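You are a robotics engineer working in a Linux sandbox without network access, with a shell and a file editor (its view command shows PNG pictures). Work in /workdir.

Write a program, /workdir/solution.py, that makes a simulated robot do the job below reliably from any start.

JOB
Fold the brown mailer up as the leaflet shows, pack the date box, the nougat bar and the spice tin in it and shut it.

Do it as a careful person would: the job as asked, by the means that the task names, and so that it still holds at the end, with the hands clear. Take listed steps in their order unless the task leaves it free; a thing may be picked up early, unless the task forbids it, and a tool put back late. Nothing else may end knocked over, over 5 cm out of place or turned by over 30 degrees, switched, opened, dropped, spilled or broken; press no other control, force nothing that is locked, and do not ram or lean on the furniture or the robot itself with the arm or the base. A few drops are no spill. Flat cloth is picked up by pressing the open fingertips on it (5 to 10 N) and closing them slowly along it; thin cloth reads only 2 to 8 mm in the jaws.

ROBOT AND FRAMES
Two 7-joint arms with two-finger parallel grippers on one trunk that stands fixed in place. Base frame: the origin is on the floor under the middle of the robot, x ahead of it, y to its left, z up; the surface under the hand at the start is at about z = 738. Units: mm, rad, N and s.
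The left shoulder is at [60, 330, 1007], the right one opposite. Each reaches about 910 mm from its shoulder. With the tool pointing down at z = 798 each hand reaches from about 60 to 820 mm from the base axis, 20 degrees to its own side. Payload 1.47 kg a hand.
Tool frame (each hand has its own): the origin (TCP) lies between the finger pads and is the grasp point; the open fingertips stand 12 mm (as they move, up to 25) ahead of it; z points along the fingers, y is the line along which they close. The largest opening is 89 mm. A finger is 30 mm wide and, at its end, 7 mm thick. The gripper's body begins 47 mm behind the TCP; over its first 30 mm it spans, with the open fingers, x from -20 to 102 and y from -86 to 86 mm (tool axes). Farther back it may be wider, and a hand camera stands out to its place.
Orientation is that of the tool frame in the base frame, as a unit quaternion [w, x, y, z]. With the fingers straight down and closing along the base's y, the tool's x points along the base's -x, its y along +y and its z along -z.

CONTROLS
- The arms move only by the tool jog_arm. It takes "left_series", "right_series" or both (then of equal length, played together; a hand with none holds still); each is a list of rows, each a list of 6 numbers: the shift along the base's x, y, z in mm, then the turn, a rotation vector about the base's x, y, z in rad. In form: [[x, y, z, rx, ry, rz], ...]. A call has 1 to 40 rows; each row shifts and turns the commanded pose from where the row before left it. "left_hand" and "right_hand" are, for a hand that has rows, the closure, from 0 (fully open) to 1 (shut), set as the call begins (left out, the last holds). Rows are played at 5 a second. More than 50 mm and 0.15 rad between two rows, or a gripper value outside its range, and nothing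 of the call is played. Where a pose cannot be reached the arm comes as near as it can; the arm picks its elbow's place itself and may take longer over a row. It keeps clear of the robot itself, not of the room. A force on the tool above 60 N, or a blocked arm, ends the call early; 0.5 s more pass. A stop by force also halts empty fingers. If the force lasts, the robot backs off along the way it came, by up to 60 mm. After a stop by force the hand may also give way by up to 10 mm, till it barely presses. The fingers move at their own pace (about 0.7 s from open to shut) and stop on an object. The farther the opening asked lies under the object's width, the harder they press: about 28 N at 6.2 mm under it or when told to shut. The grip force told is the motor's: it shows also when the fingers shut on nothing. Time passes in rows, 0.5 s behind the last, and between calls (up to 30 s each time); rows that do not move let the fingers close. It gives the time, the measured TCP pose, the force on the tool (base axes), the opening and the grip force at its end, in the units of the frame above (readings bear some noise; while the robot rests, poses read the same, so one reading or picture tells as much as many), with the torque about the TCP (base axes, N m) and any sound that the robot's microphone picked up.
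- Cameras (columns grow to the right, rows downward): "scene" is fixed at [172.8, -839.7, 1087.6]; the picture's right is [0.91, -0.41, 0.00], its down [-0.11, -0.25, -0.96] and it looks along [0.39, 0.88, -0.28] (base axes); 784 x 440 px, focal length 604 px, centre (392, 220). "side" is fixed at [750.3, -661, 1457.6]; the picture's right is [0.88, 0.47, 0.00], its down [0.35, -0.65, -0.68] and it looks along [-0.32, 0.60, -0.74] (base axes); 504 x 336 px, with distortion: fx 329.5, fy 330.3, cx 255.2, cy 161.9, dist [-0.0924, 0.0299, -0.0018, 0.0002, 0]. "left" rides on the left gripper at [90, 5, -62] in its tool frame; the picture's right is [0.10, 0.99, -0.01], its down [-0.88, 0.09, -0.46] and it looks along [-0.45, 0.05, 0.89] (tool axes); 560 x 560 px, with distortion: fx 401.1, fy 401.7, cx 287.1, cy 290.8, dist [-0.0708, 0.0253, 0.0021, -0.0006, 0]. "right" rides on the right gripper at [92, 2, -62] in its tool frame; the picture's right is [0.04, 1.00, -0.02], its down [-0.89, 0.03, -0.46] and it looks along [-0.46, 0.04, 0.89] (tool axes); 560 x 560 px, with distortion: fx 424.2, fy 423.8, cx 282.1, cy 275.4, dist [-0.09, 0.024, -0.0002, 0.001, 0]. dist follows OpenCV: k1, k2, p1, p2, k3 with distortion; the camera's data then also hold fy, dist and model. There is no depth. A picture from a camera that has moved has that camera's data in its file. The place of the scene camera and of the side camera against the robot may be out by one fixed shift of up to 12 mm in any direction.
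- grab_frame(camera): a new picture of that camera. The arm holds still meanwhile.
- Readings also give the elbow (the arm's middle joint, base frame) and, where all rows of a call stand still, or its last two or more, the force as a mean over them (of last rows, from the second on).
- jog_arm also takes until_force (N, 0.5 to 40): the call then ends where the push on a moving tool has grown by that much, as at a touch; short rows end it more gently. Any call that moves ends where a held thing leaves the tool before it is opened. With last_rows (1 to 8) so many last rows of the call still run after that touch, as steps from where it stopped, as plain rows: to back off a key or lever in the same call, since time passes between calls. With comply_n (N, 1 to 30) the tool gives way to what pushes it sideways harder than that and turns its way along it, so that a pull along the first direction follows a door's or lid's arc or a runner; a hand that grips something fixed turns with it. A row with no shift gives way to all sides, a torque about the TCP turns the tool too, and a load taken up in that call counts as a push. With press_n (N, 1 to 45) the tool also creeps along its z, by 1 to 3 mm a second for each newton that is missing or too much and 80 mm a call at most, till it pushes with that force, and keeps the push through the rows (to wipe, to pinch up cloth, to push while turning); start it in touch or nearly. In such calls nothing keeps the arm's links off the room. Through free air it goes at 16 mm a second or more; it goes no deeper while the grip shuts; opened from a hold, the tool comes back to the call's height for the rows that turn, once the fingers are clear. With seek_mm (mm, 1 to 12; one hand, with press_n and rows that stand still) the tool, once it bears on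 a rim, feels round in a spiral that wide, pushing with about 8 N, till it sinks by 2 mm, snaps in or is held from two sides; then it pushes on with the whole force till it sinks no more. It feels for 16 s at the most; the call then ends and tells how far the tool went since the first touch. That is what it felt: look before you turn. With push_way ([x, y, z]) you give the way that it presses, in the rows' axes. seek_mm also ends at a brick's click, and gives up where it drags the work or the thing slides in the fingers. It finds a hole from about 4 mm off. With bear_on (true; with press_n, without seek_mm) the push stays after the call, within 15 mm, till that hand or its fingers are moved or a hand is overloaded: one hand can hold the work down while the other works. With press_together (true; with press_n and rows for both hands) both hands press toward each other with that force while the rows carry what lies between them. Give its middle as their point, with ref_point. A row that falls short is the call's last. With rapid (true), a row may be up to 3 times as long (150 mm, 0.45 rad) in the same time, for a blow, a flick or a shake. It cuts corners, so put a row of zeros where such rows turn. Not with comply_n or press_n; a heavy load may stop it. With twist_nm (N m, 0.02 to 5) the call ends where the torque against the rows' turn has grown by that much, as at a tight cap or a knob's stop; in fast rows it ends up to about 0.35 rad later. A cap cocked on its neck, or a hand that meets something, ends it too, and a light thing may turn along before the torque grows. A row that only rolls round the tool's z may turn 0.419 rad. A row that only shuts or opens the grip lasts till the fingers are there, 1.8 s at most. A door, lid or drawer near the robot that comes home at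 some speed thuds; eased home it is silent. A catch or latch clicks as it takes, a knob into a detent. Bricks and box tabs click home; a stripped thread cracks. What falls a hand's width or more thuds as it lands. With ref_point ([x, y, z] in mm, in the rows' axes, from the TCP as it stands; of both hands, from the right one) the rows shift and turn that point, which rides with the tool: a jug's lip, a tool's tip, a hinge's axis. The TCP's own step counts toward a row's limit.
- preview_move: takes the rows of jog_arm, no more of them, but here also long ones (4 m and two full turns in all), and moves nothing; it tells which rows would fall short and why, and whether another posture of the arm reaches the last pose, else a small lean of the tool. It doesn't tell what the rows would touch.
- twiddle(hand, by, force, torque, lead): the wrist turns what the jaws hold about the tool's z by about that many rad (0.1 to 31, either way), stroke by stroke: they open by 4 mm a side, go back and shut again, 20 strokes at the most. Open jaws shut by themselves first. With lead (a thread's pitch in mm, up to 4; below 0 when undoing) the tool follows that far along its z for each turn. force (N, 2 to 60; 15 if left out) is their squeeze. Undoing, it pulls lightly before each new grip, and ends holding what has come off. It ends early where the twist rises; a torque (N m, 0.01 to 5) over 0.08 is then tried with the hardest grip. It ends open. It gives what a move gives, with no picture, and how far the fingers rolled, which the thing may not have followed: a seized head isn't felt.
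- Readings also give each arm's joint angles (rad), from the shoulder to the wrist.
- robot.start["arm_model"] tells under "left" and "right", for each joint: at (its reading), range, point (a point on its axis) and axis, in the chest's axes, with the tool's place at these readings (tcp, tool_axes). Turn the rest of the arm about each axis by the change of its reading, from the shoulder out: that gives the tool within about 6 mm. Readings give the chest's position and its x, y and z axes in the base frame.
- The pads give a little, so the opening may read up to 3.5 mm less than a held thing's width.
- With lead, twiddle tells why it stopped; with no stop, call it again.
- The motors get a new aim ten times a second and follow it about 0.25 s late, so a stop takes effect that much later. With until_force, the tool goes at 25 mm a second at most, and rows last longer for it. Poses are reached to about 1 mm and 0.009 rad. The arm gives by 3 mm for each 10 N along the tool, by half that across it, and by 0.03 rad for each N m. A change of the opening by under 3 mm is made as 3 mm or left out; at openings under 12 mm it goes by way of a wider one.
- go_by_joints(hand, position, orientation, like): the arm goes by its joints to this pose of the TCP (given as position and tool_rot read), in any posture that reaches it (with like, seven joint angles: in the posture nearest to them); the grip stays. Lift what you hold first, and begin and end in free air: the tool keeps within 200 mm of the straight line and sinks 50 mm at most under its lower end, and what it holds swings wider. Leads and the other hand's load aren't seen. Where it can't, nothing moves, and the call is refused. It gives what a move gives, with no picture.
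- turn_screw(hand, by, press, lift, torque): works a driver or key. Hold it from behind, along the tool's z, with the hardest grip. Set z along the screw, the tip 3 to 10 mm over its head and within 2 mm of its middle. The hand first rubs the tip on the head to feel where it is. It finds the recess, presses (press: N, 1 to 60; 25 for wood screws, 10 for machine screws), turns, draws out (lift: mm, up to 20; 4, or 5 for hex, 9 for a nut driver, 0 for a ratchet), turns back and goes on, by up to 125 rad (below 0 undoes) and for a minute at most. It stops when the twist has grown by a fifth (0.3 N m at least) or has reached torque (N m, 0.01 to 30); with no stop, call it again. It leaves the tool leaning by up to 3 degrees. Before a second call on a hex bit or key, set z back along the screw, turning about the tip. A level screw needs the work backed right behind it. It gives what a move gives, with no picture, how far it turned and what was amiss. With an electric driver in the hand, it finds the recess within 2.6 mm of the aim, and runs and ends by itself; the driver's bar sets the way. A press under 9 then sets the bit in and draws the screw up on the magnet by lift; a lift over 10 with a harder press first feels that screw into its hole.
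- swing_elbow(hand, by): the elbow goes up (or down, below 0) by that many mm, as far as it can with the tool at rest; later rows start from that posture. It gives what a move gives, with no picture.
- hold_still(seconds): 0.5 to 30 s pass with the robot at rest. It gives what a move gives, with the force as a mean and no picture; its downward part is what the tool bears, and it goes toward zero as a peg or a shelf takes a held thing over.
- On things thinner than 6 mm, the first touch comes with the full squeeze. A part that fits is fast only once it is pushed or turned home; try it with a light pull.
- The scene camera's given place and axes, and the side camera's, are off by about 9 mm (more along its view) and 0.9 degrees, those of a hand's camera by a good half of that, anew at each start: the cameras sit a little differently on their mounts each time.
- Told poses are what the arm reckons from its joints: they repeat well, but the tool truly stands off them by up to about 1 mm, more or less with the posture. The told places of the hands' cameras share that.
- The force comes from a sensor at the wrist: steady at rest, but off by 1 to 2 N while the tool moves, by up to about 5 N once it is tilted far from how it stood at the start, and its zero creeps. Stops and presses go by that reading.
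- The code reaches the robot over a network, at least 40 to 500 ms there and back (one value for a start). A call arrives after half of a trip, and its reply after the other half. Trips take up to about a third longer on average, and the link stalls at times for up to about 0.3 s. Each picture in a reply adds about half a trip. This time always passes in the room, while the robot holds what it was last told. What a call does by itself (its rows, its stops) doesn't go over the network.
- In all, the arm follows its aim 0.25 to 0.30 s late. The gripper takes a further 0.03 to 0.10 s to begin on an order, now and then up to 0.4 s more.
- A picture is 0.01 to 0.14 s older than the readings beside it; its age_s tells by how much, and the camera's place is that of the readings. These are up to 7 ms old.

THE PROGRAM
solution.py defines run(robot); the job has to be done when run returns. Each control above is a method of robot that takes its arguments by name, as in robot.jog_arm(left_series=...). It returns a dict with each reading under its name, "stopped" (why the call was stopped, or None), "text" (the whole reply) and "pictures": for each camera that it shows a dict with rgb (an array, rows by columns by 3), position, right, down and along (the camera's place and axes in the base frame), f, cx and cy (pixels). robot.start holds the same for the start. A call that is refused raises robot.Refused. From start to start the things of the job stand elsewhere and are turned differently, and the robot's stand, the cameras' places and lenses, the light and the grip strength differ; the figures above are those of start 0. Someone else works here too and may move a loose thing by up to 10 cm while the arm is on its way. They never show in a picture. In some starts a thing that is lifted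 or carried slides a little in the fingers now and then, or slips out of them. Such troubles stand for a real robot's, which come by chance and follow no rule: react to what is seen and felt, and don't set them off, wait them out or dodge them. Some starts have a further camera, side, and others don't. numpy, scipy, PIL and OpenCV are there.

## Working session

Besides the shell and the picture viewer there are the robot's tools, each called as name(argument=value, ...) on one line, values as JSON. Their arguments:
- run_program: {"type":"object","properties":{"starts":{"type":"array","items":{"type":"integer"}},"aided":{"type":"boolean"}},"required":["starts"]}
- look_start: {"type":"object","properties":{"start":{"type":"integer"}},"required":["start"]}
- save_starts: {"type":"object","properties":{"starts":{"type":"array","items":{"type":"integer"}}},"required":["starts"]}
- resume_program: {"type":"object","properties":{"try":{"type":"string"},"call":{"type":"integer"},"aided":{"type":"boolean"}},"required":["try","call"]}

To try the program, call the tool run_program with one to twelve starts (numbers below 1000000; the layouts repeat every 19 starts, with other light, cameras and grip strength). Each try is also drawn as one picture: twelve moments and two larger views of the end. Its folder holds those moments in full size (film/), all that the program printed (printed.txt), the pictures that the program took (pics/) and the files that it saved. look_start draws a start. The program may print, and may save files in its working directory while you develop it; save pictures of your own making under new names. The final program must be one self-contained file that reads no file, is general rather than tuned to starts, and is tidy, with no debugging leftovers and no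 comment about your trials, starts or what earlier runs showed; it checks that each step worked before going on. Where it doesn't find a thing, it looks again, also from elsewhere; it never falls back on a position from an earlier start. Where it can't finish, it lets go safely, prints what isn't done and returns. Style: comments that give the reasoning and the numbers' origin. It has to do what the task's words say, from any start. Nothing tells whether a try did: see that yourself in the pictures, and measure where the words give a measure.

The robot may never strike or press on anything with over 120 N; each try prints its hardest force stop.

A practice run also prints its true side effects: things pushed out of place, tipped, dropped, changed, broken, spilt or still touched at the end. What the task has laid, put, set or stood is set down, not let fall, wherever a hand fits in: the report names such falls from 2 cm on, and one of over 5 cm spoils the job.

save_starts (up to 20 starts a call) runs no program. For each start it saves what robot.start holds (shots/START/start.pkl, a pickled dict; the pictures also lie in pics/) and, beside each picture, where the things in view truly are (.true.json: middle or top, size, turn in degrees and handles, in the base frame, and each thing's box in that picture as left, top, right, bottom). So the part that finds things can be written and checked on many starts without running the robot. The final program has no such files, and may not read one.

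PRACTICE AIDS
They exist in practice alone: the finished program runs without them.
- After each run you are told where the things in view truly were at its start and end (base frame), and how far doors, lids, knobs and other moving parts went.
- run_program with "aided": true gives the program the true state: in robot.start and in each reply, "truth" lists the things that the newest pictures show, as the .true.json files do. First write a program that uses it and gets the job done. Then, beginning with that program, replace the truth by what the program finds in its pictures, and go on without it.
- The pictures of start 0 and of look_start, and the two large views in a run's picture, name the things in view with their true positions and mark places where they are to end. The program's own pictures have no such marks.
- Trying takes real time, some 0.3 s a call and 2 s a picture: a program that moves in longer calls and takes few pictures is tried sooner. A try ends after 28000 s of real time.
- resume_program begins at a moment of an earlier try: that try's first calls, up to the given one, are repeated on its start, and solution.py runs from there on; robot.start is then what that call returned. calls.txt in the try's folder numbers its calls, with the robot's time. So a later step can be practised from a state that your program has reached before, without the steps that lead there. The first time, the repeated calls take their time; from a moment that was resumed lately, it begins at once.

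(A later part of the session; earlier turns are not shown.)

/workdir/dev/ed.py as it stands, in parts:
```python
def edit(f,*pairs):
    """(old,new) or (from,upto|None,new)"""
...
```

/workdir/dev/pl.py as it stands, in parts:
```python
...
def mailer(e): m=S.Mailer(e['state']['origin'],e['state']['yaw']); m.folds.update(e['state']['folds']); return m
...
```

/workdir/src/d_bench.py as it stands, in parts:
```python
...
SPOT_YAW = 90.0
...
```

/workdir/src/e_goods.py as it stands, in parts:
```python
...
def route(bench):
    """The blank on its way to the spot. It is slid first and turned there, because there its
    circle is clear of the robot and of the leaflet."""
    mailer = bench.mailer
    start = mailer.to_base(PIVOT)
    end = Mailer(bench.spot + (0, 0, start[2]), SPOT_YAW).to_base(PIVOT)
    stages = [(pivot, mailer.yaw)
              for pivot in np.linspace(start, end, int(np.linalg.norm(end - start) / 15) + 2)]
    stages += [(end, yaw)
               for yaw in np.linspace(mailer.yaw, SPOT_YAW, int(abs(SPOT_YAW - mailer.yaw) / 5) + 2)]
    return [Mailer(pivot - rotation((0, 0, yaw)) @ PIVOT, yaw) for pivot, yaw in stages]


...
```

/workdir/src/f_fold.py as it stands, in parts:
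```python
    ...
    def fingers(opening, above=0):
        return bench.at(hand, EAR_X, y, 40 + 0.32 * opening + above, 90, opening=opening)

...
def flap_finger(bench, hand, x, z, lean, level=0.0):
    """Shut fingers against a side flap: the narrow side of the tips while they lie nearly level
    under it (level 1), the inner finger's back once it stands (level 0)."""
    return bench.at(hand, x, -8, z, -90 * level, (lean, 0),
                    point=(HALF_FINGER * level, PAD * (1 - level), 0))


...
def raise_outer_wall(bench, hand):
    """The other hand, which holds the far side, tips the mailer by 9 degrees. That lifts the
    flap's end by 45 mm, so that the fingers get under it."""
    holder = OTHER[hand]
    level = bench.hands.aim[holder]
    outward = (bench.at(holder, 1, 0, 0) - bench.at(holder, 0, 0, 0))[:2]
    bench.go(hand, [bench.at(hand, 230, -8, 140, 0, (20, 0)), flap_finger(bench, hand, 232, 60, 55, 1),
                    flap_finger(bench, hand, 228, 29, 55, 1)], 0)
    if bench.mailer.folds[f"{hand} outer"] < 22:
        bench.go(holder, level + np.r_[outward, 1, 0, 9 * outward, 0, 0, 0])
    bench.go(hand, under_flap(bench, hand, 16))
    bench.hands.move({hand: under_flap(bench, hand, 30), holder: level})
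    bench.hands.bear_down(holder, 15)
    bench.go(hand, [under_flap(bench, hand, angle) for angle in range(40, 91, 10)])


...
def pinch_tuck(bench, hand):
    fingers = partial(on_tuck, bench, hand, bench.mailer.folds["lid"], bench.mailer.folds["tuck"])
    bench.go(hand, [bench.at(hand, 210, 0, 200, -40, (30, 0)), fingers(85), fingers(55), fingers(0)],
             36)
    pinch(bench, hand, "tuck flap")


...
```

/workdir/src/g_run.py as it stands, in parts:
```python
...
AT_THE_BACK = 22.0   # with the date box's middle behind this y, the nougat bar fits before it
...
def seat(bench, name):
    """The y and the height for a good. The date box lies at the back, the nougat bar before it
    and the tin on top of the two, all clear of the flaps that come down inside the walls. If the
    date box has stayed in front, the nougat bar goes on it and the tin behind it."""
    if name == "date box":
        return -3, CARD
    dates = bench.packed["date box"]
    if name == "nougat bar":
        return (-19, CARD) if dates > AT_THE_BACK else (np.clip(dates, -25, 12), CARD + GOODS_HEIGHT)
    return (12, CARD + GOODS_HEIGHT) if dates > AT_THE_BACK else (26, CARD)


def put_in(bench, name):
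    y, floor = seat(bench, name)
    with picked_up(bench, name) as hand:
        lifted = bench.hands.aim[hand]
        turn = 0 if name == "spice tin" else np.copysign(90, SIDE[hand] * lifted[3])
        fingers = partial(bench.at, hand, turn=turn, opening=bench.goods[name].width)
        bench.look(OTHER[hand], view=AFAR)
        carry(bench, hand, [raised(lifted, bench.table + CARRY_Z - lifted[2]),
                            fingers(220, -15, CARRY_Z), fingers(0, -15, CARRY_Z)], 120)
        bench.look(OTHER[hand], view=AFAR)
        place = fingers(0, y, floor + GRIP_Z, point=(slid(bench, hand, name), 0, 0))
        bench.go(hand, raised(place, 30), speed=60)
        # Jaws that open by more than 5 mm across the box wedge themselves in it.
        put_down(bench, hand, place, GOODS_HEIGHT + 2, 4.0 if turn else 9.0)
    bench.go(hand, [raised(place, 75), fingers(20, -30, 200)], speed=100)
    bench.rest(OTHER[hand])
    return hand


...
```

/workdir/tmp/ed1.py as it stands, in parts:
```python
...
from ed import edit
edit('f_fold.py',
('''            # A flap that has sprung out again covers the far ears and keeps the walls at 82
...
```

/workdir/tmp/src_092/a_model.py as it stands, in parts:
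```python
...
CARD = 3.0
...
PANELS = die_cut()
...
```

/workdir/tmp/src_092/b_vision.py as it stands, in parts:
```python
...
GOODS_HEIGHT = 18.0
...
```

```bash
cd /workdir && cat src/a_model.py src/b_vision.py
```

```text
"""Fold the brown mailer, pack the date box, the nougat bar and the spice tin, and shut it.

The flat blank is slid to a spot between the arms, lid toward the robot, so that each hand has
one side of it. From then on one hand holds the mailer while the other folds, in the leaflet's
order: front and back wall, ears, outer side walls, inner side walls, the lid's flaps. Then the
goods go in and the lid is shut. Card springs back, so a flap that has to stand by itself is bent
well past its place and held there for some seconds.

Mailer frame: the origin is under the middle of the bottom, x runs along the long side, y toward
the lid and z up. Lengths are in mm, angles in degrees, forces in N.
"""
import re
from collections import namedtuple
from contextlib import contextmanager, suppress
from copy import deepcopy
from functools import partial
from itertools import product

import cv2
import numpy as np
from scipy.ndimage import binary_closing, distance_transform_edt, map_coordinates, uniform_filter1d
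from scipy.optimize import least_squares
from scipy.spatial.transform import Rotation

HANDS = ("left", "right")
SIDE = {"left": 1, "right": -1}
OTHER = {"left": "right", "right": "left"}


class Setback(Exception):
    """A step did not work; it can be tried again after a new look."""


def rotation(vector):
    return Rotation.from_rotvec(vector, degrees=True).as_matrix()


def cos_sin(angle):
    return np.cos(np.radians(angle)), np.sin(np.radians(angle))


def nearest(angle, to, period=360):
    """The angle, shifted by whole periods to lie as near as it can to another."""
    return to + (angle - to + period / 2) % period - period / 2


def rectangle(x0, x1, y0, y1):
    return [(x0, y0), (x1, y0), (x1, y1), (x0, y1)]


# ---------------------------------------------------------------------------------------------
# The mailer

# Measures of the die cut. The creases lie in the middle of the card's thickness.
CARD = 3.0
WALL_Y = 56.5        # creases of the front and the back wall
WALL = 59.0          # height of the front wall
EAR_X = 87.3         # creases of the ears, and the middle of a finished side wall
SIDE_X = 90.7        # creases of the outer side walls
WING_X = 79.5        # creases of the lid's wings
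TUCK_X = 75.0        # side edges of the tuck flap
HINGE_Z = 59.4       # height of the lid's crease when the back wall stands
LID = 110.0          # from the lid's crease to that of the tuck flap
RIM = 61.0           # height of the finished box
PIVOT = np.array([0.0, 49.0, 0.0])   # middle of the smallest circle (235 mm) round the blank

Panel = namedtuple("Panel", "parent hinge axis outline")


def die_cut():
    """The blank's panels, parents first. Left and right are those of the hand on that side."""
    tuck = [(75, 224.3), (75, 254.5), (72, 265.5), (64, 273.5), (53, 276.5)]
    ear = [(87.5, 59.5), (136, 59.7), (140, 64), (140, 97.5), (115, 111.5), (87.5, 113.3)]
    wing = [(79.5, 117.5), (87, 119), (95, 123), (104, 130), (115, 143), (128.5, 164),
            (128.5, 200.5), (79.5, 217.5)]
    panels = {
        "bottom": (None, (0, WALL_Y), (-1, 0), rectangle(-SIDE_X, SIDE_X, -WALL_Y, WALL_Y)),
        "front": ("bottom", (0, -WALL_Y), (-1, 0), rectangle(-EAR_X, EAR_X, -115.5, -WALL_Y)),
        "back": ("bottom", (0, WALL_Y), (1, 0), rectangle(-EAR_X, EAR_X, WALL_Y, 114.4)),
        "lid": ("back", (0, 114.4), (1, 0), rectangle(-WING_X, WING_X, 114.4, 224.3)),
        "tuck": ("lid", (0, 224.3), (1, 0), tuck + [(-x, y) for x, y in tuck[::-1]]),
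    }
    for hand, sign in SIDE.items():
        for name, parent, x, outline in (
                ("front ear", "front", EAR_X, [(x, -y) for x, y in ear]),
                ("back ear", "back", EAR_X, ear),
                ("wing", "lid", WING_X, wing),
                ("outer", "bottom", SIDE_X, rectangle(SIDE_X, 148.8, -58.5, 58.5)),
                ("top", f"{hand} outer", 148.8, rectangle(148.8, 155.6, -54.5, 54.5)),
                ("inner", f"{hand} top", 155.6,
                 [(155.6, -54.5), (212.5, -51), (212.5, 51), (155.6, 54.5)])):
            panels[f"{hand} {name}"] = (parent, (sign * x, 0), (0, -sign),
                                        np.multiply(outline, (sign, 1)))
    return {name: Panel(parent, np.r_[hinge, 0.0], np.r_[axis, 0.0], np.array(outline, float))
            for name, (parent, hinge, axis, outline) in panels.items()}


PANELS = die_cut()
NAMES = list(PANELS)


def edge_samples(spacing=6.0):
    """Points along all edges of the flat panels: panel number, point, way along, way outward."""
    samples = []
    for number, panel in enumerate(PANELS.values()):
        corners = np.c_[panel.outline, np.zeros(len(panel.outline))]
        for a, b in zip(corners, np.roll(corners, -1, 0)):
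            length = np.linalg.norm(b - a)
            along = (b - a) / length
            outward = np.cross(along, (0, 0, 1))
            outward *= np.sign(outward @ (a - corners.mean(0)))
            count = max(1, round(length / spacing))
            samples += [(number, a + (b - a) * (k + 0.5) / count, along, outward)
                        for k in range(count)]
    return [np.array(column) for column in zip(*samples)]


EDGES = edge_samples()
Silhouette = namedtuple("Silhouette", "panel flat points outward")


class Mailer:
    """Where the mailer is believed to be, and how far each of its creases is folded."""

    def __init__(self, origin, yaw):
        self.origin = np.array(origin, float)
        self.yaw = yaw
        self.folds = dict.fromkeys(PANELS, 0.0)

    def to_base(self, points):
        return np.asarray(points) @ rotation((0, 0, self.yaw)).T + self.origin

    def from_base(self, points):
        return (np.asarray(points) - self.origin) @ rotation((0, 0, self.yaw))

    def frames(self):
        """For each panel, the turn and the shift that take it from the flat blank to its place."""
        frames = {None: (rotation((0, 0, self.yaw)), self.origin + (0, 0, CARD / 2))}
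        creases = rotation([panel.axis * self.folds[name] for name, panel in PANELS.items()])
        for (name, panel), crease in zip(PANELS.items(), creases):
            turn, shift = frames[panel.parent]
            frames[name] = (turn @ crease, shift + turn @ (panel.hinge - crease @ panel.hinge))
        return [np.array(column) for column in zip(*(frames[name] for name in PANELS))]

    def silhouette(self, eye):
        """The edge points that a camera at eye sees against the background."""
        panel, flat, along, outward = EDGES
        turns, shifts = self.frames()
        turn = turns[panel]
        points = np.einsum("nij,nj->ni", turn, flat) + shifts[panel]
        across = np.cross(np.einsum("nij,nj->ni", turn, along), points - eye)
        across /= np.linalg.norm(across, axis=1, keepdims=True)
        across *= np.where(np.einsum("nij,nj,ni->n", turn, outward, across) < 0, -1, 1)[:, None]
        # Of the card's two faces, the one that sticks out farther makes the silhouette.
        face = np.sign(np.sum(turn[:, :, 2] * across, axis=1, keepdims=True)) * CARD / 2
        points += face * turn[:, :, 2]
        free = np.ones(len(points), bool)
        for gap in (1.0, 4.0, 7.0):
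            rays = points + gap * across - eye
            for other, other_turn, shift in zip(PANELS.values(), turns, shifts):
                start, way = (eye - shift) @ other_turn, rays @ other_turn
                hit = start[:2] - way[:, :2] * start[2] / (way[:, 2:] + 1e-9)
                sides = np.roll(other.outline, -1, 0) - other.outline
                offset = hit[:, None] - other.outline
                left_of = sides[:, 0] * offset[..., 1] > sides[:, 1] * offset[..., 0]
                free &= left_of.any(1) & ~left_of.all(1)
        return Silhouette(panel[free], (flat + face * (0, 0, 1))[free], points[free], across[free])


# ---------------------------------------------------------------------------------------------
# Seeing

# Length and width of each of the goods as it lies flat; they differ by some percent.
GOODS = {"date box": (115, 46), "nougat bar": (95, 32), "spice tin": (52, 52)}
GOODS_HEIGHT = 18.0
# How much of a good must show its colour: green, pink, and the orange rim of the tin's pale lid.
COLOUR_SHARE = {"date box": 0.1, "nougat bar": 0.3, "spice tin": 0.03}

Good = namedtuple("Good", "centre yaw length width")


class Picture:
    """A hand camera's picture. mount is that camera's shift and turn against its told place."""

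    def __init__(self, data, mount):
        self.position = np.array(data["position"], float)
        self.axes = np.array([data["right"], data["down"], data["along"]], float)
        self.focal = np.array([data["f"], data.get("fy", data["f"])], float)
        self.centre = np.array([data["cx"], data["cy"]], float) - 0.5
        self.dist = np.array(data.get("dist", np.zeros(5)), float)
        self.mount = mount
        # Ratios of the colour channels hardly change in shadow. The warmth of the blue table
        # is about -0.4, that of brown card +0.4.
        smooth = cv2.GaussianBlur(np.asarray(data["rgb"], np.float32), (0, 0), 0.7)
        red, green, blue = np.log(smooth + 6).transpose(2, 0, 1)
        self.warmth = red - blue
        bluest = self.warmth <= np.percentile(self.warmth, 20)
        self.blue = self.warmth < min(0.42 * np.median(self.warmth[bluest]), -0.1)
        # How green, how pink and how bright an orange a pixel is. About half of the table's own
        # pinkness comes from the colour cast, which the nougat bar shares.
        self.likeness = {"date box": np.minimum(green - red, green - blue),
                         "nougat bar": red + blue - 2 * green,
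                         "spice tin": self.warmth + red / 2}
        pink = self.likeness["nougat bar"] > np.median(self.likeness["nougat bar"][bluest]) / 2 + 0.12
        self.coloured = {"date box": self.likeness["date box"] > 0.12,
                         "nougat bar": pink & (red - green > 0.05) & (blue - green > -0.2),
                         "spice tin": (red - green > 0.25) & (red - blue > 0.45)}
        # Shadow and gloss make the table's colour paler but keep its hue. What has another hue,
        # or is both pale and bright, as a glossy carton is, lies on the table or beyond it.
        tint = (red - green) + 1j * (blue - green)
        tint /= np.median(tint.real[bluest]) + 1j * np.median(tint.imag[bluest]) + 1e-6
        bright = green > np.median(green[bluest]) + 0.35
        self.foreign = (tint.real < np.where(bright, 0.3, 0.1)) | (np.abs(tint.imag) > 0.45)

    @property
    def eye(self):
        return self.position + self.mount[:3] @ self.axes

    def project(self, points):
        local = (points - self.eye) @ (rotation(self.mount[3:]) @ self.axes).T
        depth = np.maximum(local[..., 2], 1.0)
        x, y = local[..., 0] / depth, local[..., 1] / depth
        k1, k2, p1, p2, k3 = self.dist
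        r = x * x + y * y
        gain = 1 + r * (k1 + r * (k2 + r * k3))
        gain = np.where(r < 1.5, gain, 10.0)   # the lens model holds only within the view
        bent = np.stack([x * gain + 2 * p1 * x * y + p2 * (r + 2 * x * x),
                         y * gain + p1 * (r + 2 * y * y) + 2 * p2 * x * y], -1)
        return bent * self.focal + self.centre

    def sample(self, image, points):
        """The image's values where these points show; NaN outside the picture."""
        pixels = self.project(points)
        return map_coordinates(np.asarray(image, np.float32), [pixels[..., 1], pixels[..., 0]],
                               order=1, cval=np.nan)

    def onto(self, pixels, z):
        """Where the rays of these pixels meet the level z."""
        bent = (np.reshape(pixels, (-1, 1, 2)) - self.centre) / self.focal
        straight = cv2.undistortPoints(bent, np.eye(3), self.dist)[:, 0]
        rays = np.c_[straight, np.ones(len(straight))] @ rotation(self.mount[3:]) @ self.axes
        eye = self.eye
        return eye[:2] + rays[:, :2] * (z - eye[2]) / np.minimum(rays[:, 2:], -0.05)


def contrast(picture, points, outward):
    """For each edge point, how much it has card inside and table outside, from -1 to 1."""
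    inside, outside = (np.clip(picture.sample(picture.warmth, points + way * outward), -0.2, 0.3)
                       for way in (-1, 1))
    return np.nan_to_num(inside - outside) / 0.5


def search_mailer(mailer, pictures, reach, swing):
    """Try places within reach (x, y) and turns within swing, coarse to fine; keep the best."""
    for step, turn_step in ((20, 10), (6, 3)):
        shifts = np.array([(x, y, 0) for x in np.arange(-reach[0], reach[0] + 1, step)
                           for y in np.arange(-reach[1], reach[1] + 1, step)])
        turns = np.arange(-swing, swing + 1, turn_step)
        scores = np.zeros((len(turns), len(shifts)))
        for picture in pictures:
            edge = mailer.silhouette(picture.eye)
            some = slice(None, None, max(1, len(edge.points) // 70))
            for row, turn in zip(scores, rotation(np.outer(turns, (0, 0, 1)))):
                points = (edge.points[some] - mailer.origin) @ turn.T + mailer.origin
                row += contrast(picture, points + shifts[:, None],
                                0.8 * step * edge.outward[some] @ turn.T).sum(1)
        best_turn, best_shift = np.unravel_index(scores.argmax(), scores.shape)
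        mailer.origin += shifts[best_shift]
        mailer.yaw = nearest(mailer.yaw + turns[best_turn], 90)
        reach, swing = (24, 24), 12


def find_edges(picture, edge, reach):
    """How far outward (mm) of each silhouette point the card ends; NaN where no end shows."""
    offsets = np.arange(-reach - 4, reach + 4.1, 0.5)
    profile = picture.sample(picture.warmth,
                             edge.points[:, None] + offsets[:, None] * edge.outward[:, None])
    seen = ~np.isnan(profile).any(1)
    profile = np.clip(np.nan_to_num(profile), -0.6, 0.5)
    level = uniform_filter1d(profile, 5, axis=1)
    at = (level[:, 5:-11] - level[:, 11:-5]).argmax(1) + 8
    rows = np.arange(len(at))
    card, ground = level[rows, at - 6], level[rows, at + 6]
    # The share of card colour in a window across the edge gives its place within the window.
    window = profile[rows[:, None], at[:, None] + np.arange(-4, 5)]
    share = (window - ground[:, None]) / np.maximum(card - ground, 0.01)[:, None]
    found = offsets[at] + 0.5 * (np.clip(share, 0, 1).sum(1) - 4.5)
    return np.where(seen & (card > 0.1) & (card - ground > 0.24), found, np.nan)


def fit_mailer(mailer, pictures, creases=(), mounts=(), tolerance=1.5):
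    """Fit the mailer's place to the card's edges, and with it the named creases or the cameras'
    mounts. Gives the share of the silhouette that was found within tolerance."""
    def apply(values):
        mailer.origin[:2], mailer.yaw = values[:2], values[2]
        rest = list(values[3:])
        for name in creases:
            mailer.folds[name] = rest.pop(0)
        for mount, part in zip(mounts, np.reshape(rest, (-1, 6))):
            mount[:] = part

    def misfit(values):
        apply(values)
        turns, shifts = mailer.frames()
        errors = []
        for picture, panel, flat, target, normal in matches:
            points = np.einsum("nij,nj->ni", turns[panel], flat) + shifts[panel]
            errors.append(np.sum((picture.project(points) - target) * normal, axis=1))
        return np.concatenate(errors + [(values - prior) / spread])

    # A weak pull toward the present values steadies whatever the pictures don't show.
    prior = np.concatenate([mailer.origin[:2], [mailer.yaw],
                            [mailer.folds[name] for name in creases], *mounts])
    spread = np.array([100.0] * 3 + [30.0] * len(creases)
                      + [10, 10, 10, 1, 1, 1] * len(mounts))
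    leeway = np.array([np.inf] * 3 + [6.0] * len(creases) + [np.inf] * 6 * len(mounts))
    values = prior
    for reach in (14, 7, 3):
        matches, in_view = [], 0
        for picture in pictures:
            edge = mailer.silhouette(picture.eye)
            in_view += np.isfinite(picture.sample(picture.warmth, edge.points)).sum()
            offset = find_edges(picture, edge, reach)
            ok = np.isfinite(offset)
            found = edge.points[ok] + offset[ok, None] * edge.outward[ok]
            target = picture.project(found)
            normal = picture.project(found + edge.outward[ok]) - target
            normal /= np.sum(normal ** 2, axis=1, keepdims=True)   # errors come out in mm
            matches.append((picture, edge.panel[ok], edge.flat[ok], target, normal))
        values = least_squares(misfit, values, bounds=(prior - leeway, prior + leeway),
                               loss="cauchy", f_scale=reach / 4, x_scale="jac", max_nfev=20).x
        errors = misfit(values)[:-len(prior)]
    return np.sum(np.abs(errors) < tolerance) / max(in_view, 40)


def shadow(mailer, picture):
    """The pixels that the mailer covers."""
    mask = np.zeros(picture.warmth.shape, np.uint8)
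    for panel, turn, shift in zip(PANELS.values(), *mailer.frames()):
        corners = np.vstack([np.insert(panel.outline, 2, face * CARD / 2, 1) for face in (-1, 1)])
        pixels = np.round(picture.project(corners @ turn.T + shift)).astype(np.int32)
        cv2.fillConvexPoly(mask, cv2.convexHull(pixels), 1)
    return mask > 0


def scan_crease(mailer, picture, name):
    """Fold a crease to the angle at which the mailer covers the most card and the least table.
    What is neither, the floor or a hand in front, counts a little against it. The floor is 0.2
    to 0.35 less warm than card. Only the lid bends backward."""
    def score(angle):
        mailer.folds[name] = angle
        return evidence[shadow(mailer, picture)].sum() - abs(angle - expected)

    expected = mailer.folds[name]
    card = np.percentile(picture.warmth[shadow(mailer, picture)], 60)
    evidence = np.interp(picture.warmth - card, [-0.2, -0.12], [-0.4, 1])
    evidence[picture.blue] = -1
    mailer.folds[name] = max(np.arange(-60.0 if name == "lid" else 0.0, 101, 2), key=score)


def patches(picture, name):
    """Outlines of whatever stands out from the table and has some of that good's colour. A good
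    that touches something else in the picture is told from it by its colour alone. Such an
    outline comes with some doubt, since a shadow on card can look the same."""
    coloured = picture.coloured[name]
    for mask, doubt in ((picture.foreign, 0.0), (coloured, 0.4)):
        mask = cv2.medianBlur(mask.astype(np.uint8), 3)
        mask = cv2.morphologyEx(mask, cv2.MORPH_CLOSE, np.ones((3, 3), np.uint8))
        for contour in cv2.findContours(mask, cv2.RETR_LIST, cv2.CHAIN_APPROX_SIMPLE)[0]:
            hull = cv2.convexHull(contour)
            if cv2.contourArea(contour) > 300 and 1 < hull.min() and hull.max() < len(mask) - 2:
                if coloured[cv2.fillConvexPoly(0 * mask, hull, 1) > 0].mean() > COLOUR_SHARE[name]:
                    yield hull, doubt


def find_good(name, pictures, floor):
    """The patch that has that good's size best, if it lies on the table at the level floor."""
    best, best_error = None, 1.0
    for picture in pictures:
        for hull, doubt in patches(picture, name):
            # The patch shows the top and some sides. What it covers both at the level of the
            # top and at that of the foot is the footprint.
            foot, top = (picture.onto(hull, z).astype(np.float32)
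                         for z in (floor + 1, floor + GOODS_HEIGHT))
            area, footprint = cv2.intersectConvexConvex(foot, top)
            if area < 500:
                continue
            centre, (length, width), yaw = cv2.minAreaRect(footprint)
            if length < width:
                length, width, yaw = width, length, yaw + 90
            slant = np.linalg.norm(centre - picture.eye[:2]) / (picture.eye[2] - floor)
            error = (abs(length / GOODS[name][0] - 1) / 0.35 + abs(width / GOODS[name][1] - 1) / 0.6
                     + 0.2 * slant + doubt)
            round_it = np.c_[centre + (length / 2 + 12) * np.c_[cos_sin(np.arange(0, 360, 10))],
                             np.full(36, floor)]
            on_table = np.mean(picture.sample(picture.foreign, round_it) < 0.5) > 0.3
            if error < best_error and on_table:
                best, best_error = Good(np.array(centre), yaw, length, width), error
    return best
```

```bash
cd /workdir && cat > tmp/e.py <<'E'
import sys; sys.path.insert(0,'dev')
from ed import edit
edit('a_model.py',('NAMES = list(PANELS)\n',''))
edit('b_vision.py',
('''        self.likeness = {"date box": np.minimum(green - red, green - blue),
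                         "nougat bar": red + blue - 2 * green,''','''        pinkness = red + blue - 2 * green
        self.likeness = {"date box": np.minimum(green - red, green - blue),
                         "nougat bar": pinkness,'''),
('''self.likeness["nougat bar"] > np.median(self.likeness["nougat bar"][bluest])''','pinkness > np.median(pinkness[bluest])'))
edit('e_goods.py',('''    stages += [(end, yaw)
               for yaw in np.linspace(mailer.yaw, SPOT_YAW, int(abs(SPOT_YAW - mailer.yaw) / 5) + 2)]
''','''    stages += [(end, yaw) for yaw in
               np.linspace(mailer.yaw, SPOT_YAW, int(abs(SPOT_YAW - mailer.yaw) / 5) + 2)]
'''))
edit('f_fold.py',('''(20, 0)), flap_finger(bench, hand, 232, 60, 55, 1),
''','''(20, 0)),
                    flap_finger(bench, hand, 232, 60, 55, 1),
'''),('''(30, 0)), fingers(85), fingers(55), fingers(0)],
             36)''','''(30, 0)),
                    fingers(85), fingers(55), fingers(0)], 36)'''))
edit('g_run.py',('''    if name == "nougat bar":
        return (-19''','''

def put_in''','''    on_top = CARD + GOODS_HEIGHT
    if name == "nougat bar":
        return (-19, CARD) if dates > AT_THE_BACK else (np.clip(dates, -25, 12), on_top)
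    return (12, on_top) if dates > AT_THE_BACK else (26, CARD)
'''))
E
python tmp/e.py; dev/mk; rm -rf tmp/src_095; cp -r src tmp/src_095
```

```text
(no output)
```

run_program(starts=[143,126,130,119,123,131,139,148,134,135])

```text
start 143: the program ran to its end; ended at 523 s after 258 calls; force stops 0; side effects: none; picture: runs/095_start143/film.png
truly, at the start (base frame, mm): brown mailer middle [449.0, -32.0, 744.0], turned 169.0 degrees; date box middle [589.0, -384.0, 751.0], turned 119.0 degrees; brown mailer inside top [448.0, -36.0, 745.0], turned 169.0 degrees; nougat bar middle [487.0, 230.0, 751.0], turned 127.0 degrees; spice tin middle [440.0, -409.0, 752.0], turned -105.0 degrees; brown mailer right front ear middle [356.0, 72.0, 744.0], turned to -0.0 degrees (shut 90.0, open 0.0); brown mailer front wall middle [466.0, 51.0, 744.0], turned to 0.0 degrees (shut 90.0, open 0.0); brown mailer tuck flap middle [400.0, -277.0, 744.0], turned to -0.0 degrees (shut 90.0, open 0.0); brown mailer lid middle [415.0, -199.0, 744.0], turned to -0.0 degrees (shut 90.0, open 0.0); brown mailer right outer wall middle [331.0, -9.0, 744.0], turned to -0.0 degrees (shut 90.0, open 0.0); brown mailer right wall top middle [300.0, -2.0, 744.0], turned to -0.0 degrees (shut 90.0, open 0.0); brown mailer left lid wing middle [514.0, -219.0, 744.0], turned to 0.0 degrees (shut 90.0, open 0.0); brown mailer right inner wall middle [269.0, 4.0, 744.0], turned to -0.0 degrees (shut 90.0, open 0.0); brown mailer right lid wing middle [317.0, -179.0, 744.0], turned to 0.0 degrees (shut 90.0, open 0.0); brown mailer back wall middle [432.0, -116.0, 744.0], turned to -0.0 degrees (shut 90.0, open 0.0); brown mailer left back ear middle [542.0, -137.0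, 744.0], turned to 0.0 degrees (shut 90.0, open 0.0)
truly, at the end (base frame, mm): brown mailer middle [482.0, 0.0, 744.0], turned 90.0 degrees; date box middle [589.0, -384.0, 751.0], turned 119.0 degrees; brown mailer inside top [478.0, 0.0, 745.0], turned 90.0 degrees; nougat bar middle [459.0, 329.0, 751.0], turned 45.0 degrees; spice tin middle [440.0, -409.0, 752.0], turned -105.0 degrees; brown mailer left inner wall middle [483.0, -185.0, 744.0], turned to 0.0 degrees (shut 90.0, open 0.0); brown mailer right inner wall middle [481.0, 184.0, 744.0], turned to 0.0 degrees (shut 90.0, open 0.0); brown mailer right wall top middle [481.0, 152.0, 744.0], turned to 0.0 degrees (shut 90.0, open 0.0); brown mailer left wall top middle [483.0, -153.0, 744.0], turned to 0.0 degrees (shut 90.0, open 0.0); brown mailer right front ear middle [565.0, 112.0, 744.0], turned to 0.0 degrees (shut 90.0, open 0.0); brown mailer left front ear middle [567.0, -112.0, 744.0], turned to 0.0 degrees (shut 90.0, open 0.0); brown mailer right outer wall middle [481.0, 120.0, 744.0], turned to 0.0 degrees (shut 90.0, open 0.0); brown mailer left outer wall middle [482.0, -120.0, 744.0], turned to 0.0 degrees (shut 90.0, open 0.0); brown mailer left back ear middle [398.0, -113.0, 744.0], turned to 0.0 degrees (shut 90.0, open 0.0); brown mailer right back ear middle [397.0, 111.0, 744.0], turned to 0.1 degrees (shut 90.0, open 0.0); brown mailer front wall middle [567.0, 0.0, 744.0], turned to 0.0 degrees (shut 90.0, open 0.0)
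truly, parts that move: brown mailer right front ear turns from 90 (shut) to 0 (open) degrees: -0 at the start, -0 to -0 on the way, 0 at the end; brown mailer front wall turns from 90 (shut) to 0 (open) degrees: 0 at the start, 0 to 0 on the way, 0 at the end; brown mailer tuck flap turns from 90 (shut) to 0 (open) degrees: -0 at the start, -0 to -0 on the way, 0 at the end; brown mailer lid turns from 90 (shut) to 0 (open) degrees: -0 at the start, -0 to -0 on the way, 0 at the end; brown mailer right outer wall turns from 90 (shut) to 0 (open) degrees: -0 at the start, -0 to -0 on the way, 0 at the end; brown mailer right wall top turns from 90 (shut) to 0 (open) degrees: -0 at the start, -0 to -0 on the way, 0 at the end; brown mailer left lid wing turns from 90 (shut) to 0 (open) degrees: 0 at the start, 0 to 0 on the way, 0 at the end; brown mailer right inner wall turns from 90 (shut) to 0 (open) degrees: -0 at the start, -0 to -0 on the way, 0 at the end
Setback while trying to lift the lid's edge: a pose is out of reach
Setback while trying to lift the lid's edge: a pose is out of reach
Setback while trying to lift the lid's edge: a pose is out of reach
Setback while trying to lift the lid's edge: a pose is out of reach
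Not done: lift the lid's edge; lift the front wall's edge; fold up the front and the back wall; fold in the right ears; fold in the left ears; raise the left outer wall; fold the right side wall; fold the left side wall; fold the tuck flap and the left wing; fold the right wing and lean the lid back; pack the date box; pack the nougat bar; pack the spice tin; shut the lid

start 126: the program ran to its end; ended at 1604 s after 842 calls; force stops 0; side effects: none; picture: runs/095_start126/film.png
truly, at the start (base frame, mm): brown mailer middle [449.0, 134.0, 746.0], turned -53.0 degrees; date box middle [570.0, -274.0, 753.0], turned -21.0 degrees; brown mailer inside top [453.0, 136.0, 747.0], turned -53.0 degrees; nougat bar middle [515.0, 407.0, 753.0], turned 7.0 degrees; spice tin middle [489.0, -147.0, 753.0], turned -41.0 degrees; brown mailer right front ear middle [451.0, -7.0, 746.0], turned to -0.0 degrees (shut 90.0, open 0.0); brown mailer right inner wall middle [561.0, -12.0, 746.0], turned to 0.0 degrees (shut 90.0, open 0.0); brown mailer right wall top middle [542.0, 13.0, 746.0], turned to 0.0 degrees (shut 90.0, open 0.0); brown mailer right outer wall middle [522.0, 39.0, 746.0], turned to -0.0 degrees (shut 90.0, open 0.0); brown mailer left back ear middle [448.0, 274.0, 746.0], turned to 0.0 degrees (shut 90.0, open 0.0); brown mailer front wall middle [382.0, 82.0, 746.0], turned to 0.0 degrees (shut 90.0, open 0.0); brown mailer left wall top middle [357.0, 255.0, 746.0], turned to 0.0 degrees (shut 90.0, open 0.0); brown mailer left inner wall middle [337.0, 280.0, 746.0], turned to 0.0 degrees (shut 90.0, open 0.0); brown mailer left outer wall middle [376.0, 229.0, 746.0], turned to -0.0 degrees (shut 90.0, open 0.0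); brown mailer left lid wing middle [523.0, 317.0, 746.0], turned to 0.0 degrees (shut 90.0, open 0.0); brown mailer back wall middle [517.0, 186.0, 746.0], turned to -0.0 degrees (shut 90.0, open 0.0)
truly, at the end (base frame, mm): brown mailer middle [507.0, -2.0, 746.0], turned 90.0 degrees; date box middle [478.0, 1.0, 756.0], turned 89.0 degrees; brown mailer inside top [503.0, -2.0, 747.0], turned 90.0 degrees; nougat bar middle [528.0, -1.0, 756.0], turned 89.0 degrees; spice tin middle [496.0, 0.0, 774.0], turned -60.0 degrees; brown mailer left wall top middle [507.0, -90.0, 804.0], turned to 87.8 degrees (shut 90.0, open 0.0); brown mailer right wall top middle [507.0, 86.0, 804.0], turned to 88.6 degrees (shut 90.0, open 0.0); brown mailer left front ear middle [539.0, -90.0, 774.0], turned to 89.5 degrees (shut 90.0, open 0.0); brown mailer right front ear middle [539.0, 86.0, 774.0], turned to 89.5 degrees (shut 90.0, open 0.0); brown mailer left outer wall middle [507.0, -93.0, 775.0], turned to 89.5 degrees (shut 90.0, open 0.0); brown mailer right outer wall middle [507.0, 89.0, 775.0], turned to 89.5 degrees (shut 90.0, open 0.0); brown mailer left inner wall middle [507.0, -86.0, 775.0], turned to 91.5 degrees (shut 90.0, open 0.0); brown mailer right inner wall middle [507.0, 82.0, 775.0], turned to 90.7 degrees (shut 90.0, open 0.0); brown mailer right lid wing middle [507.0, 77.0, 780.0], turned to 92.2 degrees (shut 90.0, open 0.0); brown mailer left lid wing middle [507.0, -81.0, 780.0], turned to 92.7 degrees (shut 90.0, open 0.0); brown mailer right back ear middle [476.0, 86.0, 773.0], turned to 89.5 degrees (shut 90.0, open 0.0)
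truly, parts that move: brown mailer right front ear turns from 90 (shut) to 0 (open) degrees: -0 at the start, -0.8 to 154.9 on the way, 89.5 at the end; brown mailer right inner wall turns from 90 (shut) to 0 (open) degrees: 0 at the start, 0 to 109.9 on the way, 90.7 at the end; brown mailer right wall top turns from 90 (shut) to 0 (open) degrees: 0 at the start, -0.3 to 99.2 on the way, 88.6 at the end; brown mailer right outer wall turns from 90 (shut) to 0 (open) degrees: -0 at the start, -0.7 to 90.4 on the way, 89.5 at the end; brown mailer left back ear turns from 90 (shut) to 0 (open) degrees: 0 at the start, 0 to 156.7 on the way, 89.5 at the end; brown mailer front wall turns from 90 (shut) to 0 (open) degrees: 0 at the start, 0 to 123.9 on the way, 89.3 at the end; brown mailer left wall top turns from 90 (shut) to 0 (open) degrees: 0 at the start, -0.3 to 97.9 on the way, 87.8 at the end; brown mailer left inner wall turns from 90 (shut) to 0 (open) degrees: 0 at the start, 0 to 110.5 on the way, 91.5 at the end
Setback while trying to lay the blank out: the good slipped out of the fingers
The mailer is folded, packed and shut.

start 130: the program ran to its end; ended at 1660 s after 811 calls; force stops 0; side effects: none; picture: runs/095_start130/film.png
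truly, at the start (base frame, mm): brown mailer middle [548.0, -117.0, 739.0], turned 22.0 degrees; date box middle [401.0, 227.0, 747.0], turned 89.0 degrees; brown mailer inside top [547.0, -114.0, 741.0], turned 22.0 degrees; nougat bar middle [719.0, -332.0, 746.0], turned 38.0 degrees; spice tin middle [439.0, -344.0, 747.0], turned -80.0 degrees; brown mailer left front ear middle [475.0, -237.0, 739.0], turned to -0.0 degrees (shut 90.0, open 0.0); brown mailer left inner wall middle [377.0, -186.0, 739.0], turned to 0.0 degrees (shut 90.0, open 0.0); brown mailer left wall top middle [407.0, -174.0, 739.0], turned to 0.0 degrees (shut 90.0, open 0.0); brown mailer left outer wall middle [437.0, -162.0, 739.0], turned to -0.0 degrees (shut 90.0, open 0.0); brown mailer front wall middle [580.0, -197.0, 739.0], turned to 0.0 degrees (shut 90.0, open 0.0); brown mailer left lid wing middle [392.0, 3.0, 739.0], turned to 0.0 degrees (shut 90.0, open 0.0); brown mailer tuck flap middle [456.0, 114.0, 739.0], turned to -0.0 degrees (shut 90.0, open 0.0); brown mailer lid middle [485.0, 40.0, 739.0], turned to -0.0 degrees (shut 90.0, open 0.0); brown mailer left back ear middle [413.0, -81.0, 739.0], turned to 0.0 degrees (shut 90.0, open 0.0); brown mailer back wall middle [517.0, -38.0, 739.0], turned to -0.0 degrees (shut 90.0, open 0.0); brown mailer right lid wing middle [579.0, 78.0, 739.0], turned to 0.0 degrees (shut 90.0, open 0.0)
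truly, at the end (base frame, mm): brown mailer middle [508.0, -2.0, 739.0], turned 88.0 degrees; date box middle [481.0, -2.0, 750.0], turned 88.0 degrees; brown mailer inside top [504.0, -2.0, 741.0], turned 88.0 degrees; nougat bar middle [528.0, -1.0, 749.0], turned 88.0 degrees; spice tin middle [498.0, -1.0, 768.0], turned -81.0 degrees; brown mailer right wall top middle [511.0, 85.0, 797.0], turned to 88.0 degrees (shut 90.0, open 0.0); brown mailer left wall top middle [505.0, -90.0, 797.0], turned to 88.4 degrees (shut 90.0, open 0.0); brown mailer left front ear middle [537.0, -91.0, 767.0], turned to 89.5 degrees (shut 90.0, open 0.0); brown mailer right outer wall middle [511.0, 89.0, 768.0], turned to 89.5 degrees (shut 90.0, open 0.0); brown mailer left outer wall middle [505.0, -93.0, 768.0], turned to 89.5 degrees (shut 90.0, open 0.0); brown mailer right front ear middle [543.0, 84.0, 767.0], turned to 89.5 degrees (shut 90.0, open 0.0); brown mailer left lid wing middle [505.0, -82.0, 774.0], turned to 89.0 degrees (shut 90.0, open 0.0); brown mailer right inner wall middle [511.0, 82.0, 769.0], turned to 91.3 degrees (shut 90.0, open 0.0); brown mailer right lid wing middle [510.0, 77.0, 774.0], turned to 90.2 degrees (shut 90.0, open 0.0); brown mailer left inner wall middle [505.0, -86.0, 769.0], turned to 90.8 degrees (shut 90.0, open 0.0); brown mailer right back ear middle [480.0, 86.0, 766.0], turned to 89.5 degrees (shut 90.0, open 0.0)
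truly, parts that move: brown mailer left front ear turns from 90 (shut) to 0 (open) degrees: -0 at the start, -0.9 to 153.2 on the way, 89.5 at the end; brown mailer left inner wall turns from 90 (shut) to 0 (open) degrees: 0 at the start, 0 to 109.9 on the way, 90.8 at the end; brown mailer left wall top turns from 90 (shut) to 0 (open) degrees: 0 at the start, -0.3 to 97.6 on the way, 88.4 at the end; brown mailer left outer wall turns from 90 (shut) to 0 (open) degrees: -0 at the start, -0 to 90.1 on the way, 89.5 at the end; brown mailer front wall turns from 90 (shut) to 0 (open) degrees: 0 at the start, 0 to 122.7 on the way, 89.3 at the end; brown mailer left lid wing turns from 90 (shut) to 0 (open) degrees: 0 at the start, -0.1 to 151.9 on the way, 89 at the end; brown mailer tuck flap turns from 90 (shut) to 0 (open) degrees: -0 at the start, -0 to 113.4 on the way, 88.3 at the end; brown mailer lid turns from 90 (shut) to 0 (open) degrees: -0 at the start, -69.5 to 91.3 on the way, 91.3 at the end
Setback while trying to lay the blank out: the grip is too slack for carrying
The mailer is folded, packed and shut.

start 119: the program ran to its end; ended at 1607 s after 703 calls; force stops 0; side effects: none; picture: runs/095_start119/film.png
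truly, at the start (base frame, mm): brown mailer middle [557.0, -170.0, 741.0], turned 107.0 degrees; date box middle [741.0, 158.0, 749.0], turned 44.0 degrees; brown mailer inside top [554.0, -171.0, 743.0], turned 107.0 degrees; nougat bar middle [605.0, -447.0, 748.0], turned 112.0 degrees; spice tin middle [380.0, -446.0, 749.0], turned -45.0 degrees; brown mailer right inner wall middle [502.0, 6.0, 741.0], turned to 0.0 degrees (shut 90.0, open 0.0); brown mailer right wall top middle [512.0, -24.0, 741.0], turned to 0.0 degrees (shut 90.0, open 0.0); brown mailer right outer wall middle [522.0, -55.0, 741.0], turned to -0.0 degrees (shut 90.0, open 0.0); brown mailer right back ear middle [444.0, -88.0, 741.0], turned to 0.0 degrees (shut 90.0, open 0.0); brown mailer left back ear middle [511.0, -302.0, 741.0], turned to 0.0 degrees (shut 90.0, open 0.0); brown mailer left lid wing middle [425.0, -317.0, 741.0], turned to 0.0 degrees (shut 90.0, open 0.0); brown mailer left inner wall middle [613.0, -345.0, 741.0], turned to 0.0 degrees (shut 90.0, open 0.0); brown mailer right front ear middle [604.0, -37.0, 741.0], turned to -0.0 degrees (shut 90.0, open 0.0); brown mailer left wall top middle [603.0, -315.0, 741.0], turned to 0.0 degrees (shut 90.0, open 0.0); brown mailer right lid wing middle [365.0, -124.0, 741.0], turned to 0.0 degrees (shut 90.0, open 0.0); brown mailer left outer wall middle [593.0, -284.0, 741.0], turned to -0.0 degrees (shut 90.0, open 0.0)
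truly, at the end (base frame, mm): brown mailer middle [512.0, 11.0, 741.0], turned 90.0 degrees; date box middle [481.0, 10.0, 752.0], turned -90.0 degrees; brown mailer inside top [508.0, 11.0, 743.0], turned 90.0 degrees; nougat bar middle [532.0, 12.0, 751.0], turned 91.0 degrees; spice tin middle [502.0, 10.0, 770.0], turned -45.0 degrees; brown mailer right wall top middle [512.0, 98.0, 799.0], turned to 87.8 degrees (shut 90.0, open 0.0); brown mailer left wall top middle [512.0, -77.0, 799.0], turned to 88.8 degrees (shut 90.0, open 0.0); brown mailer left front ear middle [544.0, -77.0, 769.0], turned to 89.5 degrees (shut 90.0, open 0.0); brown mailer right front ear middle [544.0, 98.0, 769.0], turned to 89.5 degrees (shut 90.0, open 0.0); brown mailer right outer wall middle [512.0, 102.0, 770.0], turned to 89.5 degrees (shut 90.0, open 0.0); brown mailer left outer wall middle [512.0, -80.0, 770.0], turned to 89.5 degrees (shut 90.0, open 0.0); brown mailer right inner wall middle [512.0, 95.0, 771.0], turned to 91.5 degrees (shut 90.0, open 0.0); brown mailer right lid wing middle [512.0, 90.0, 776.0], turned to 90.1 degrees (shut 90.0, open 0.0); brown mailer left lid wing middle [512.0, -69.0, 776.0], turned to 90.0 degrees (shut 90.0, open 0.0); brown mailer left inner wall middle [512.0, -73.0, 771.0], turned to 90.5 degrees (shut 90.0, open 0.0); brown mailer right back ear middle [481.0, 98.0, 768.0], turned to 89.5 degrees (shut 90.0, open 0.0)
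truly, parts that move: brown mailer right inner wall turns from 90 (shut) to 0 (open) degrees: 0 at the start, 0 to 109.7 on the way, 91.5 at the end; brown mailer right wall top turns from 90 (shut) to 0 (open) degrees: 0 at the start, -0.3 to 98.5 on the way, 87.8 at the end; brown mailer right outer wall turns from 90 (shut) to 0 (open) degrees: -0 at the start, -0.7 to 90.4 on the way, 89.5 at the end; brown mailer right back ear turns from 90 (shut) to 0 (open) degrees: 0 at the start, 0 to 151.3 on the way, 89.5 at the end; brown mailer left back ear turns from 90 (shut) to 0 (open) degrees: 0 at the start, 0 to 150.2 on the way, 89.5 at the end; brown mailer left lid wing turns from 90 (shut) to 0 (open) degrees: 0 at the start, 0 to 151.5 on the way, 90 at the end; brown mailer left inner wall turns from 90 (shut) to 0 (open) degrees: 0 at the start, -0.1 to 110.5 on the way, 90.5 at the end; brown mailer right front ear turns from 90 (shut) to 0 (open) degrees: -0 at the start, -0.7 to 153.8 on the way, 89.5 at the end
The mailer is folded, packed and shut.

start 123: the program ran to its end; ended at 1249 s after 616 calls; force stops 0; side effects: none; picture: runs/095_start123/film.png
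truly, at the start (base frame, mm): brown mailer middle [534.0, 62.0, 745.0], turned -148.0 degrees; date box middle [629.0, -299.0, 752.0], turned -144.0 degrees; brown mailer inside top [536.0, 58.0, 746.0], turned -148.0 degrees; nougat bar middle [401.0, 281.0, 752.0], turned -136.0 degrees; spice tin middle [453.0, -292.0, 752.0], turned 148.0 degrees; brown mailer front wall middle [488.0, 134.0, 745.0], turned to 0.0 degrees (shut 90.0, open 0.0); brown mailer left front ear middle [584.0, 193.0, 745.0], turned to -0.0 degrees (shut 90.0, open 0.0); brown mailer right front ear middle [394.0, 73.0, 745.0], turned to -0.0 degrees (shut 90.0, open 0.0); brown mailer left outer wall middle [635.0, 126.0, 745.0], turned to -0.0 degrees (shut 90.0, open 0.0); brown mailer left wall top middle [663.0, 143.0, 745.0], turned to 0.0 degrees (shut 90.0, open 0.0); brown mailer right back ear middle [484.0, -70.0, 745.0], turned to 0.0 degrees (shut 90.0, open 0.0); brown mailer right lid wing middle [540.0, -136.0, 745.0], turned to 0.0 degrees (shut 90.0, open 0.0); brown mailer right outer wall middle [433.0, -3.0, 745.0], turned to -0.0 degrees (shut 90.0, open 0.0); brown mailer right inner wall middle [379.0, -37.0, 745.0], turned to 0.0 degrees (shut 90.0, open 0.0); brown mailer left inner wall middle [690.0, 160.0, 745.0], turned to 0.0 degrees (shut 90.0, open 0.0); brown mailer right wall top middle [405.0, -20.0, 745.0], turned to 0.0 degrees (shut 90.0, open 0.0)
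truly, at the end (base frame, mm): brown mailer middle [507.0, 3.0, 745.0], turned 92.0 degrees; date box middle [477.0, 5.0, 755.0], turned -89.0 degrees; brown mailer inside top [503.0, 3.0, 746.0], turned 92.0 degrees; nougat bar middle [527.0, 3.0, 755.0], turned -89.0 degrees; spice tin middle [495.0, 5.0, 773.0], turned 165.0 degrees; brown mailer left wall top middle [510.0, -85.0, 803.0], turned to 86.0 degrees (shut 90.0, open 0.0); brown mailer right wall top middle [505.0, 91.0, 803.0], turned to 90.4 degrees (shut 90.0, open 0.0); brown mailer left outer wall middle [510.0, -88.0, 774.0], turned to 89.5 degrees (shut 90.0, open 0.0); brown mailer left front ear middle [542.0, -84.0, 773.0], turned to 89.5 degrees (shut 90.0, open 0.0); brown mailer right front ear middle [537.0, 92.0, 773.0], turned to 89.5 degrees (shut 90.0, open 0.0); brown mailer right outer wall middle [505.0, 94.0, 774.0], turned to 89.5 degrees (shut 90.0, open 0.0); brown mailer left inner wall middle [510.0, -81.0, 775.0], turned to 93.3 degrees (shut 90.0, open 0.0); brown mailer left lid wing middle [509.0, -77.0, 779.0], turned to 89.3 degrees (shut 90.0, open 0.0); brown mailer right lid wing middle [505.0, 83.0, 779.0], turned to 89.9 degrees (shut 90.0, open 0.0); brown mailer right inner wall middle [505.0, 87.0, 774.0], turned to 88.9 degrees (shut 90.0, open 0.0); brown mailer left back ear middle [479.0, -85.0, 772.0], turned to 89.5 degrees (shut 90.0, open 0.0)
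truly, parts that move: brown mailer front wall turns from 90 (shut) to 0 (open) degrees: 0 at the start, 0 to 125.6 on the way, 89.3 at the end; brown mailer left front ear turns from 90 (shut) to 0 (open) degrees: -0 at the start, -0.8 to 154.5 on the way, 89.5 at the end; brown mailer right front ear turns from 90 (shut) to 0 (open) degrees: -0 at the start, -0.8 to 152.1 on the way, 89.5 at the end; brown mailer left outer wall turns from 90 (shut) to 0 (open) degrees: -0 at the start, -0 to 90 on the way, 89.5 at the end; brown mailer left wall top turns from 90 (shut) to 0 (open) degrees: 0 at the start, -0.3 to 97.8 on the way, 86 at the end; brown mailer right back ear turns from 90 (shut) to 0 (open) degrees: 0 at the start, 0 to 150.6 on the way, 89.5 at the end; brown mailer right lid wing turns from 90 (shut) to 0 (open) degrees: 0 at the start, 0 to 151.6 on the way, 89.9 at the end; brown mailer right outer wall turns from 90 (shut) to 0 (open) degrees: -0 at the start, -0.7 to 90.4 on the way, 89.5 at the end
The mailer is folded, packed and shut.

start 131: the program ran to its end; ended at 1550 s after 696 calls; force stops 0; side effects: none; picture: runs/095_start131/film.png
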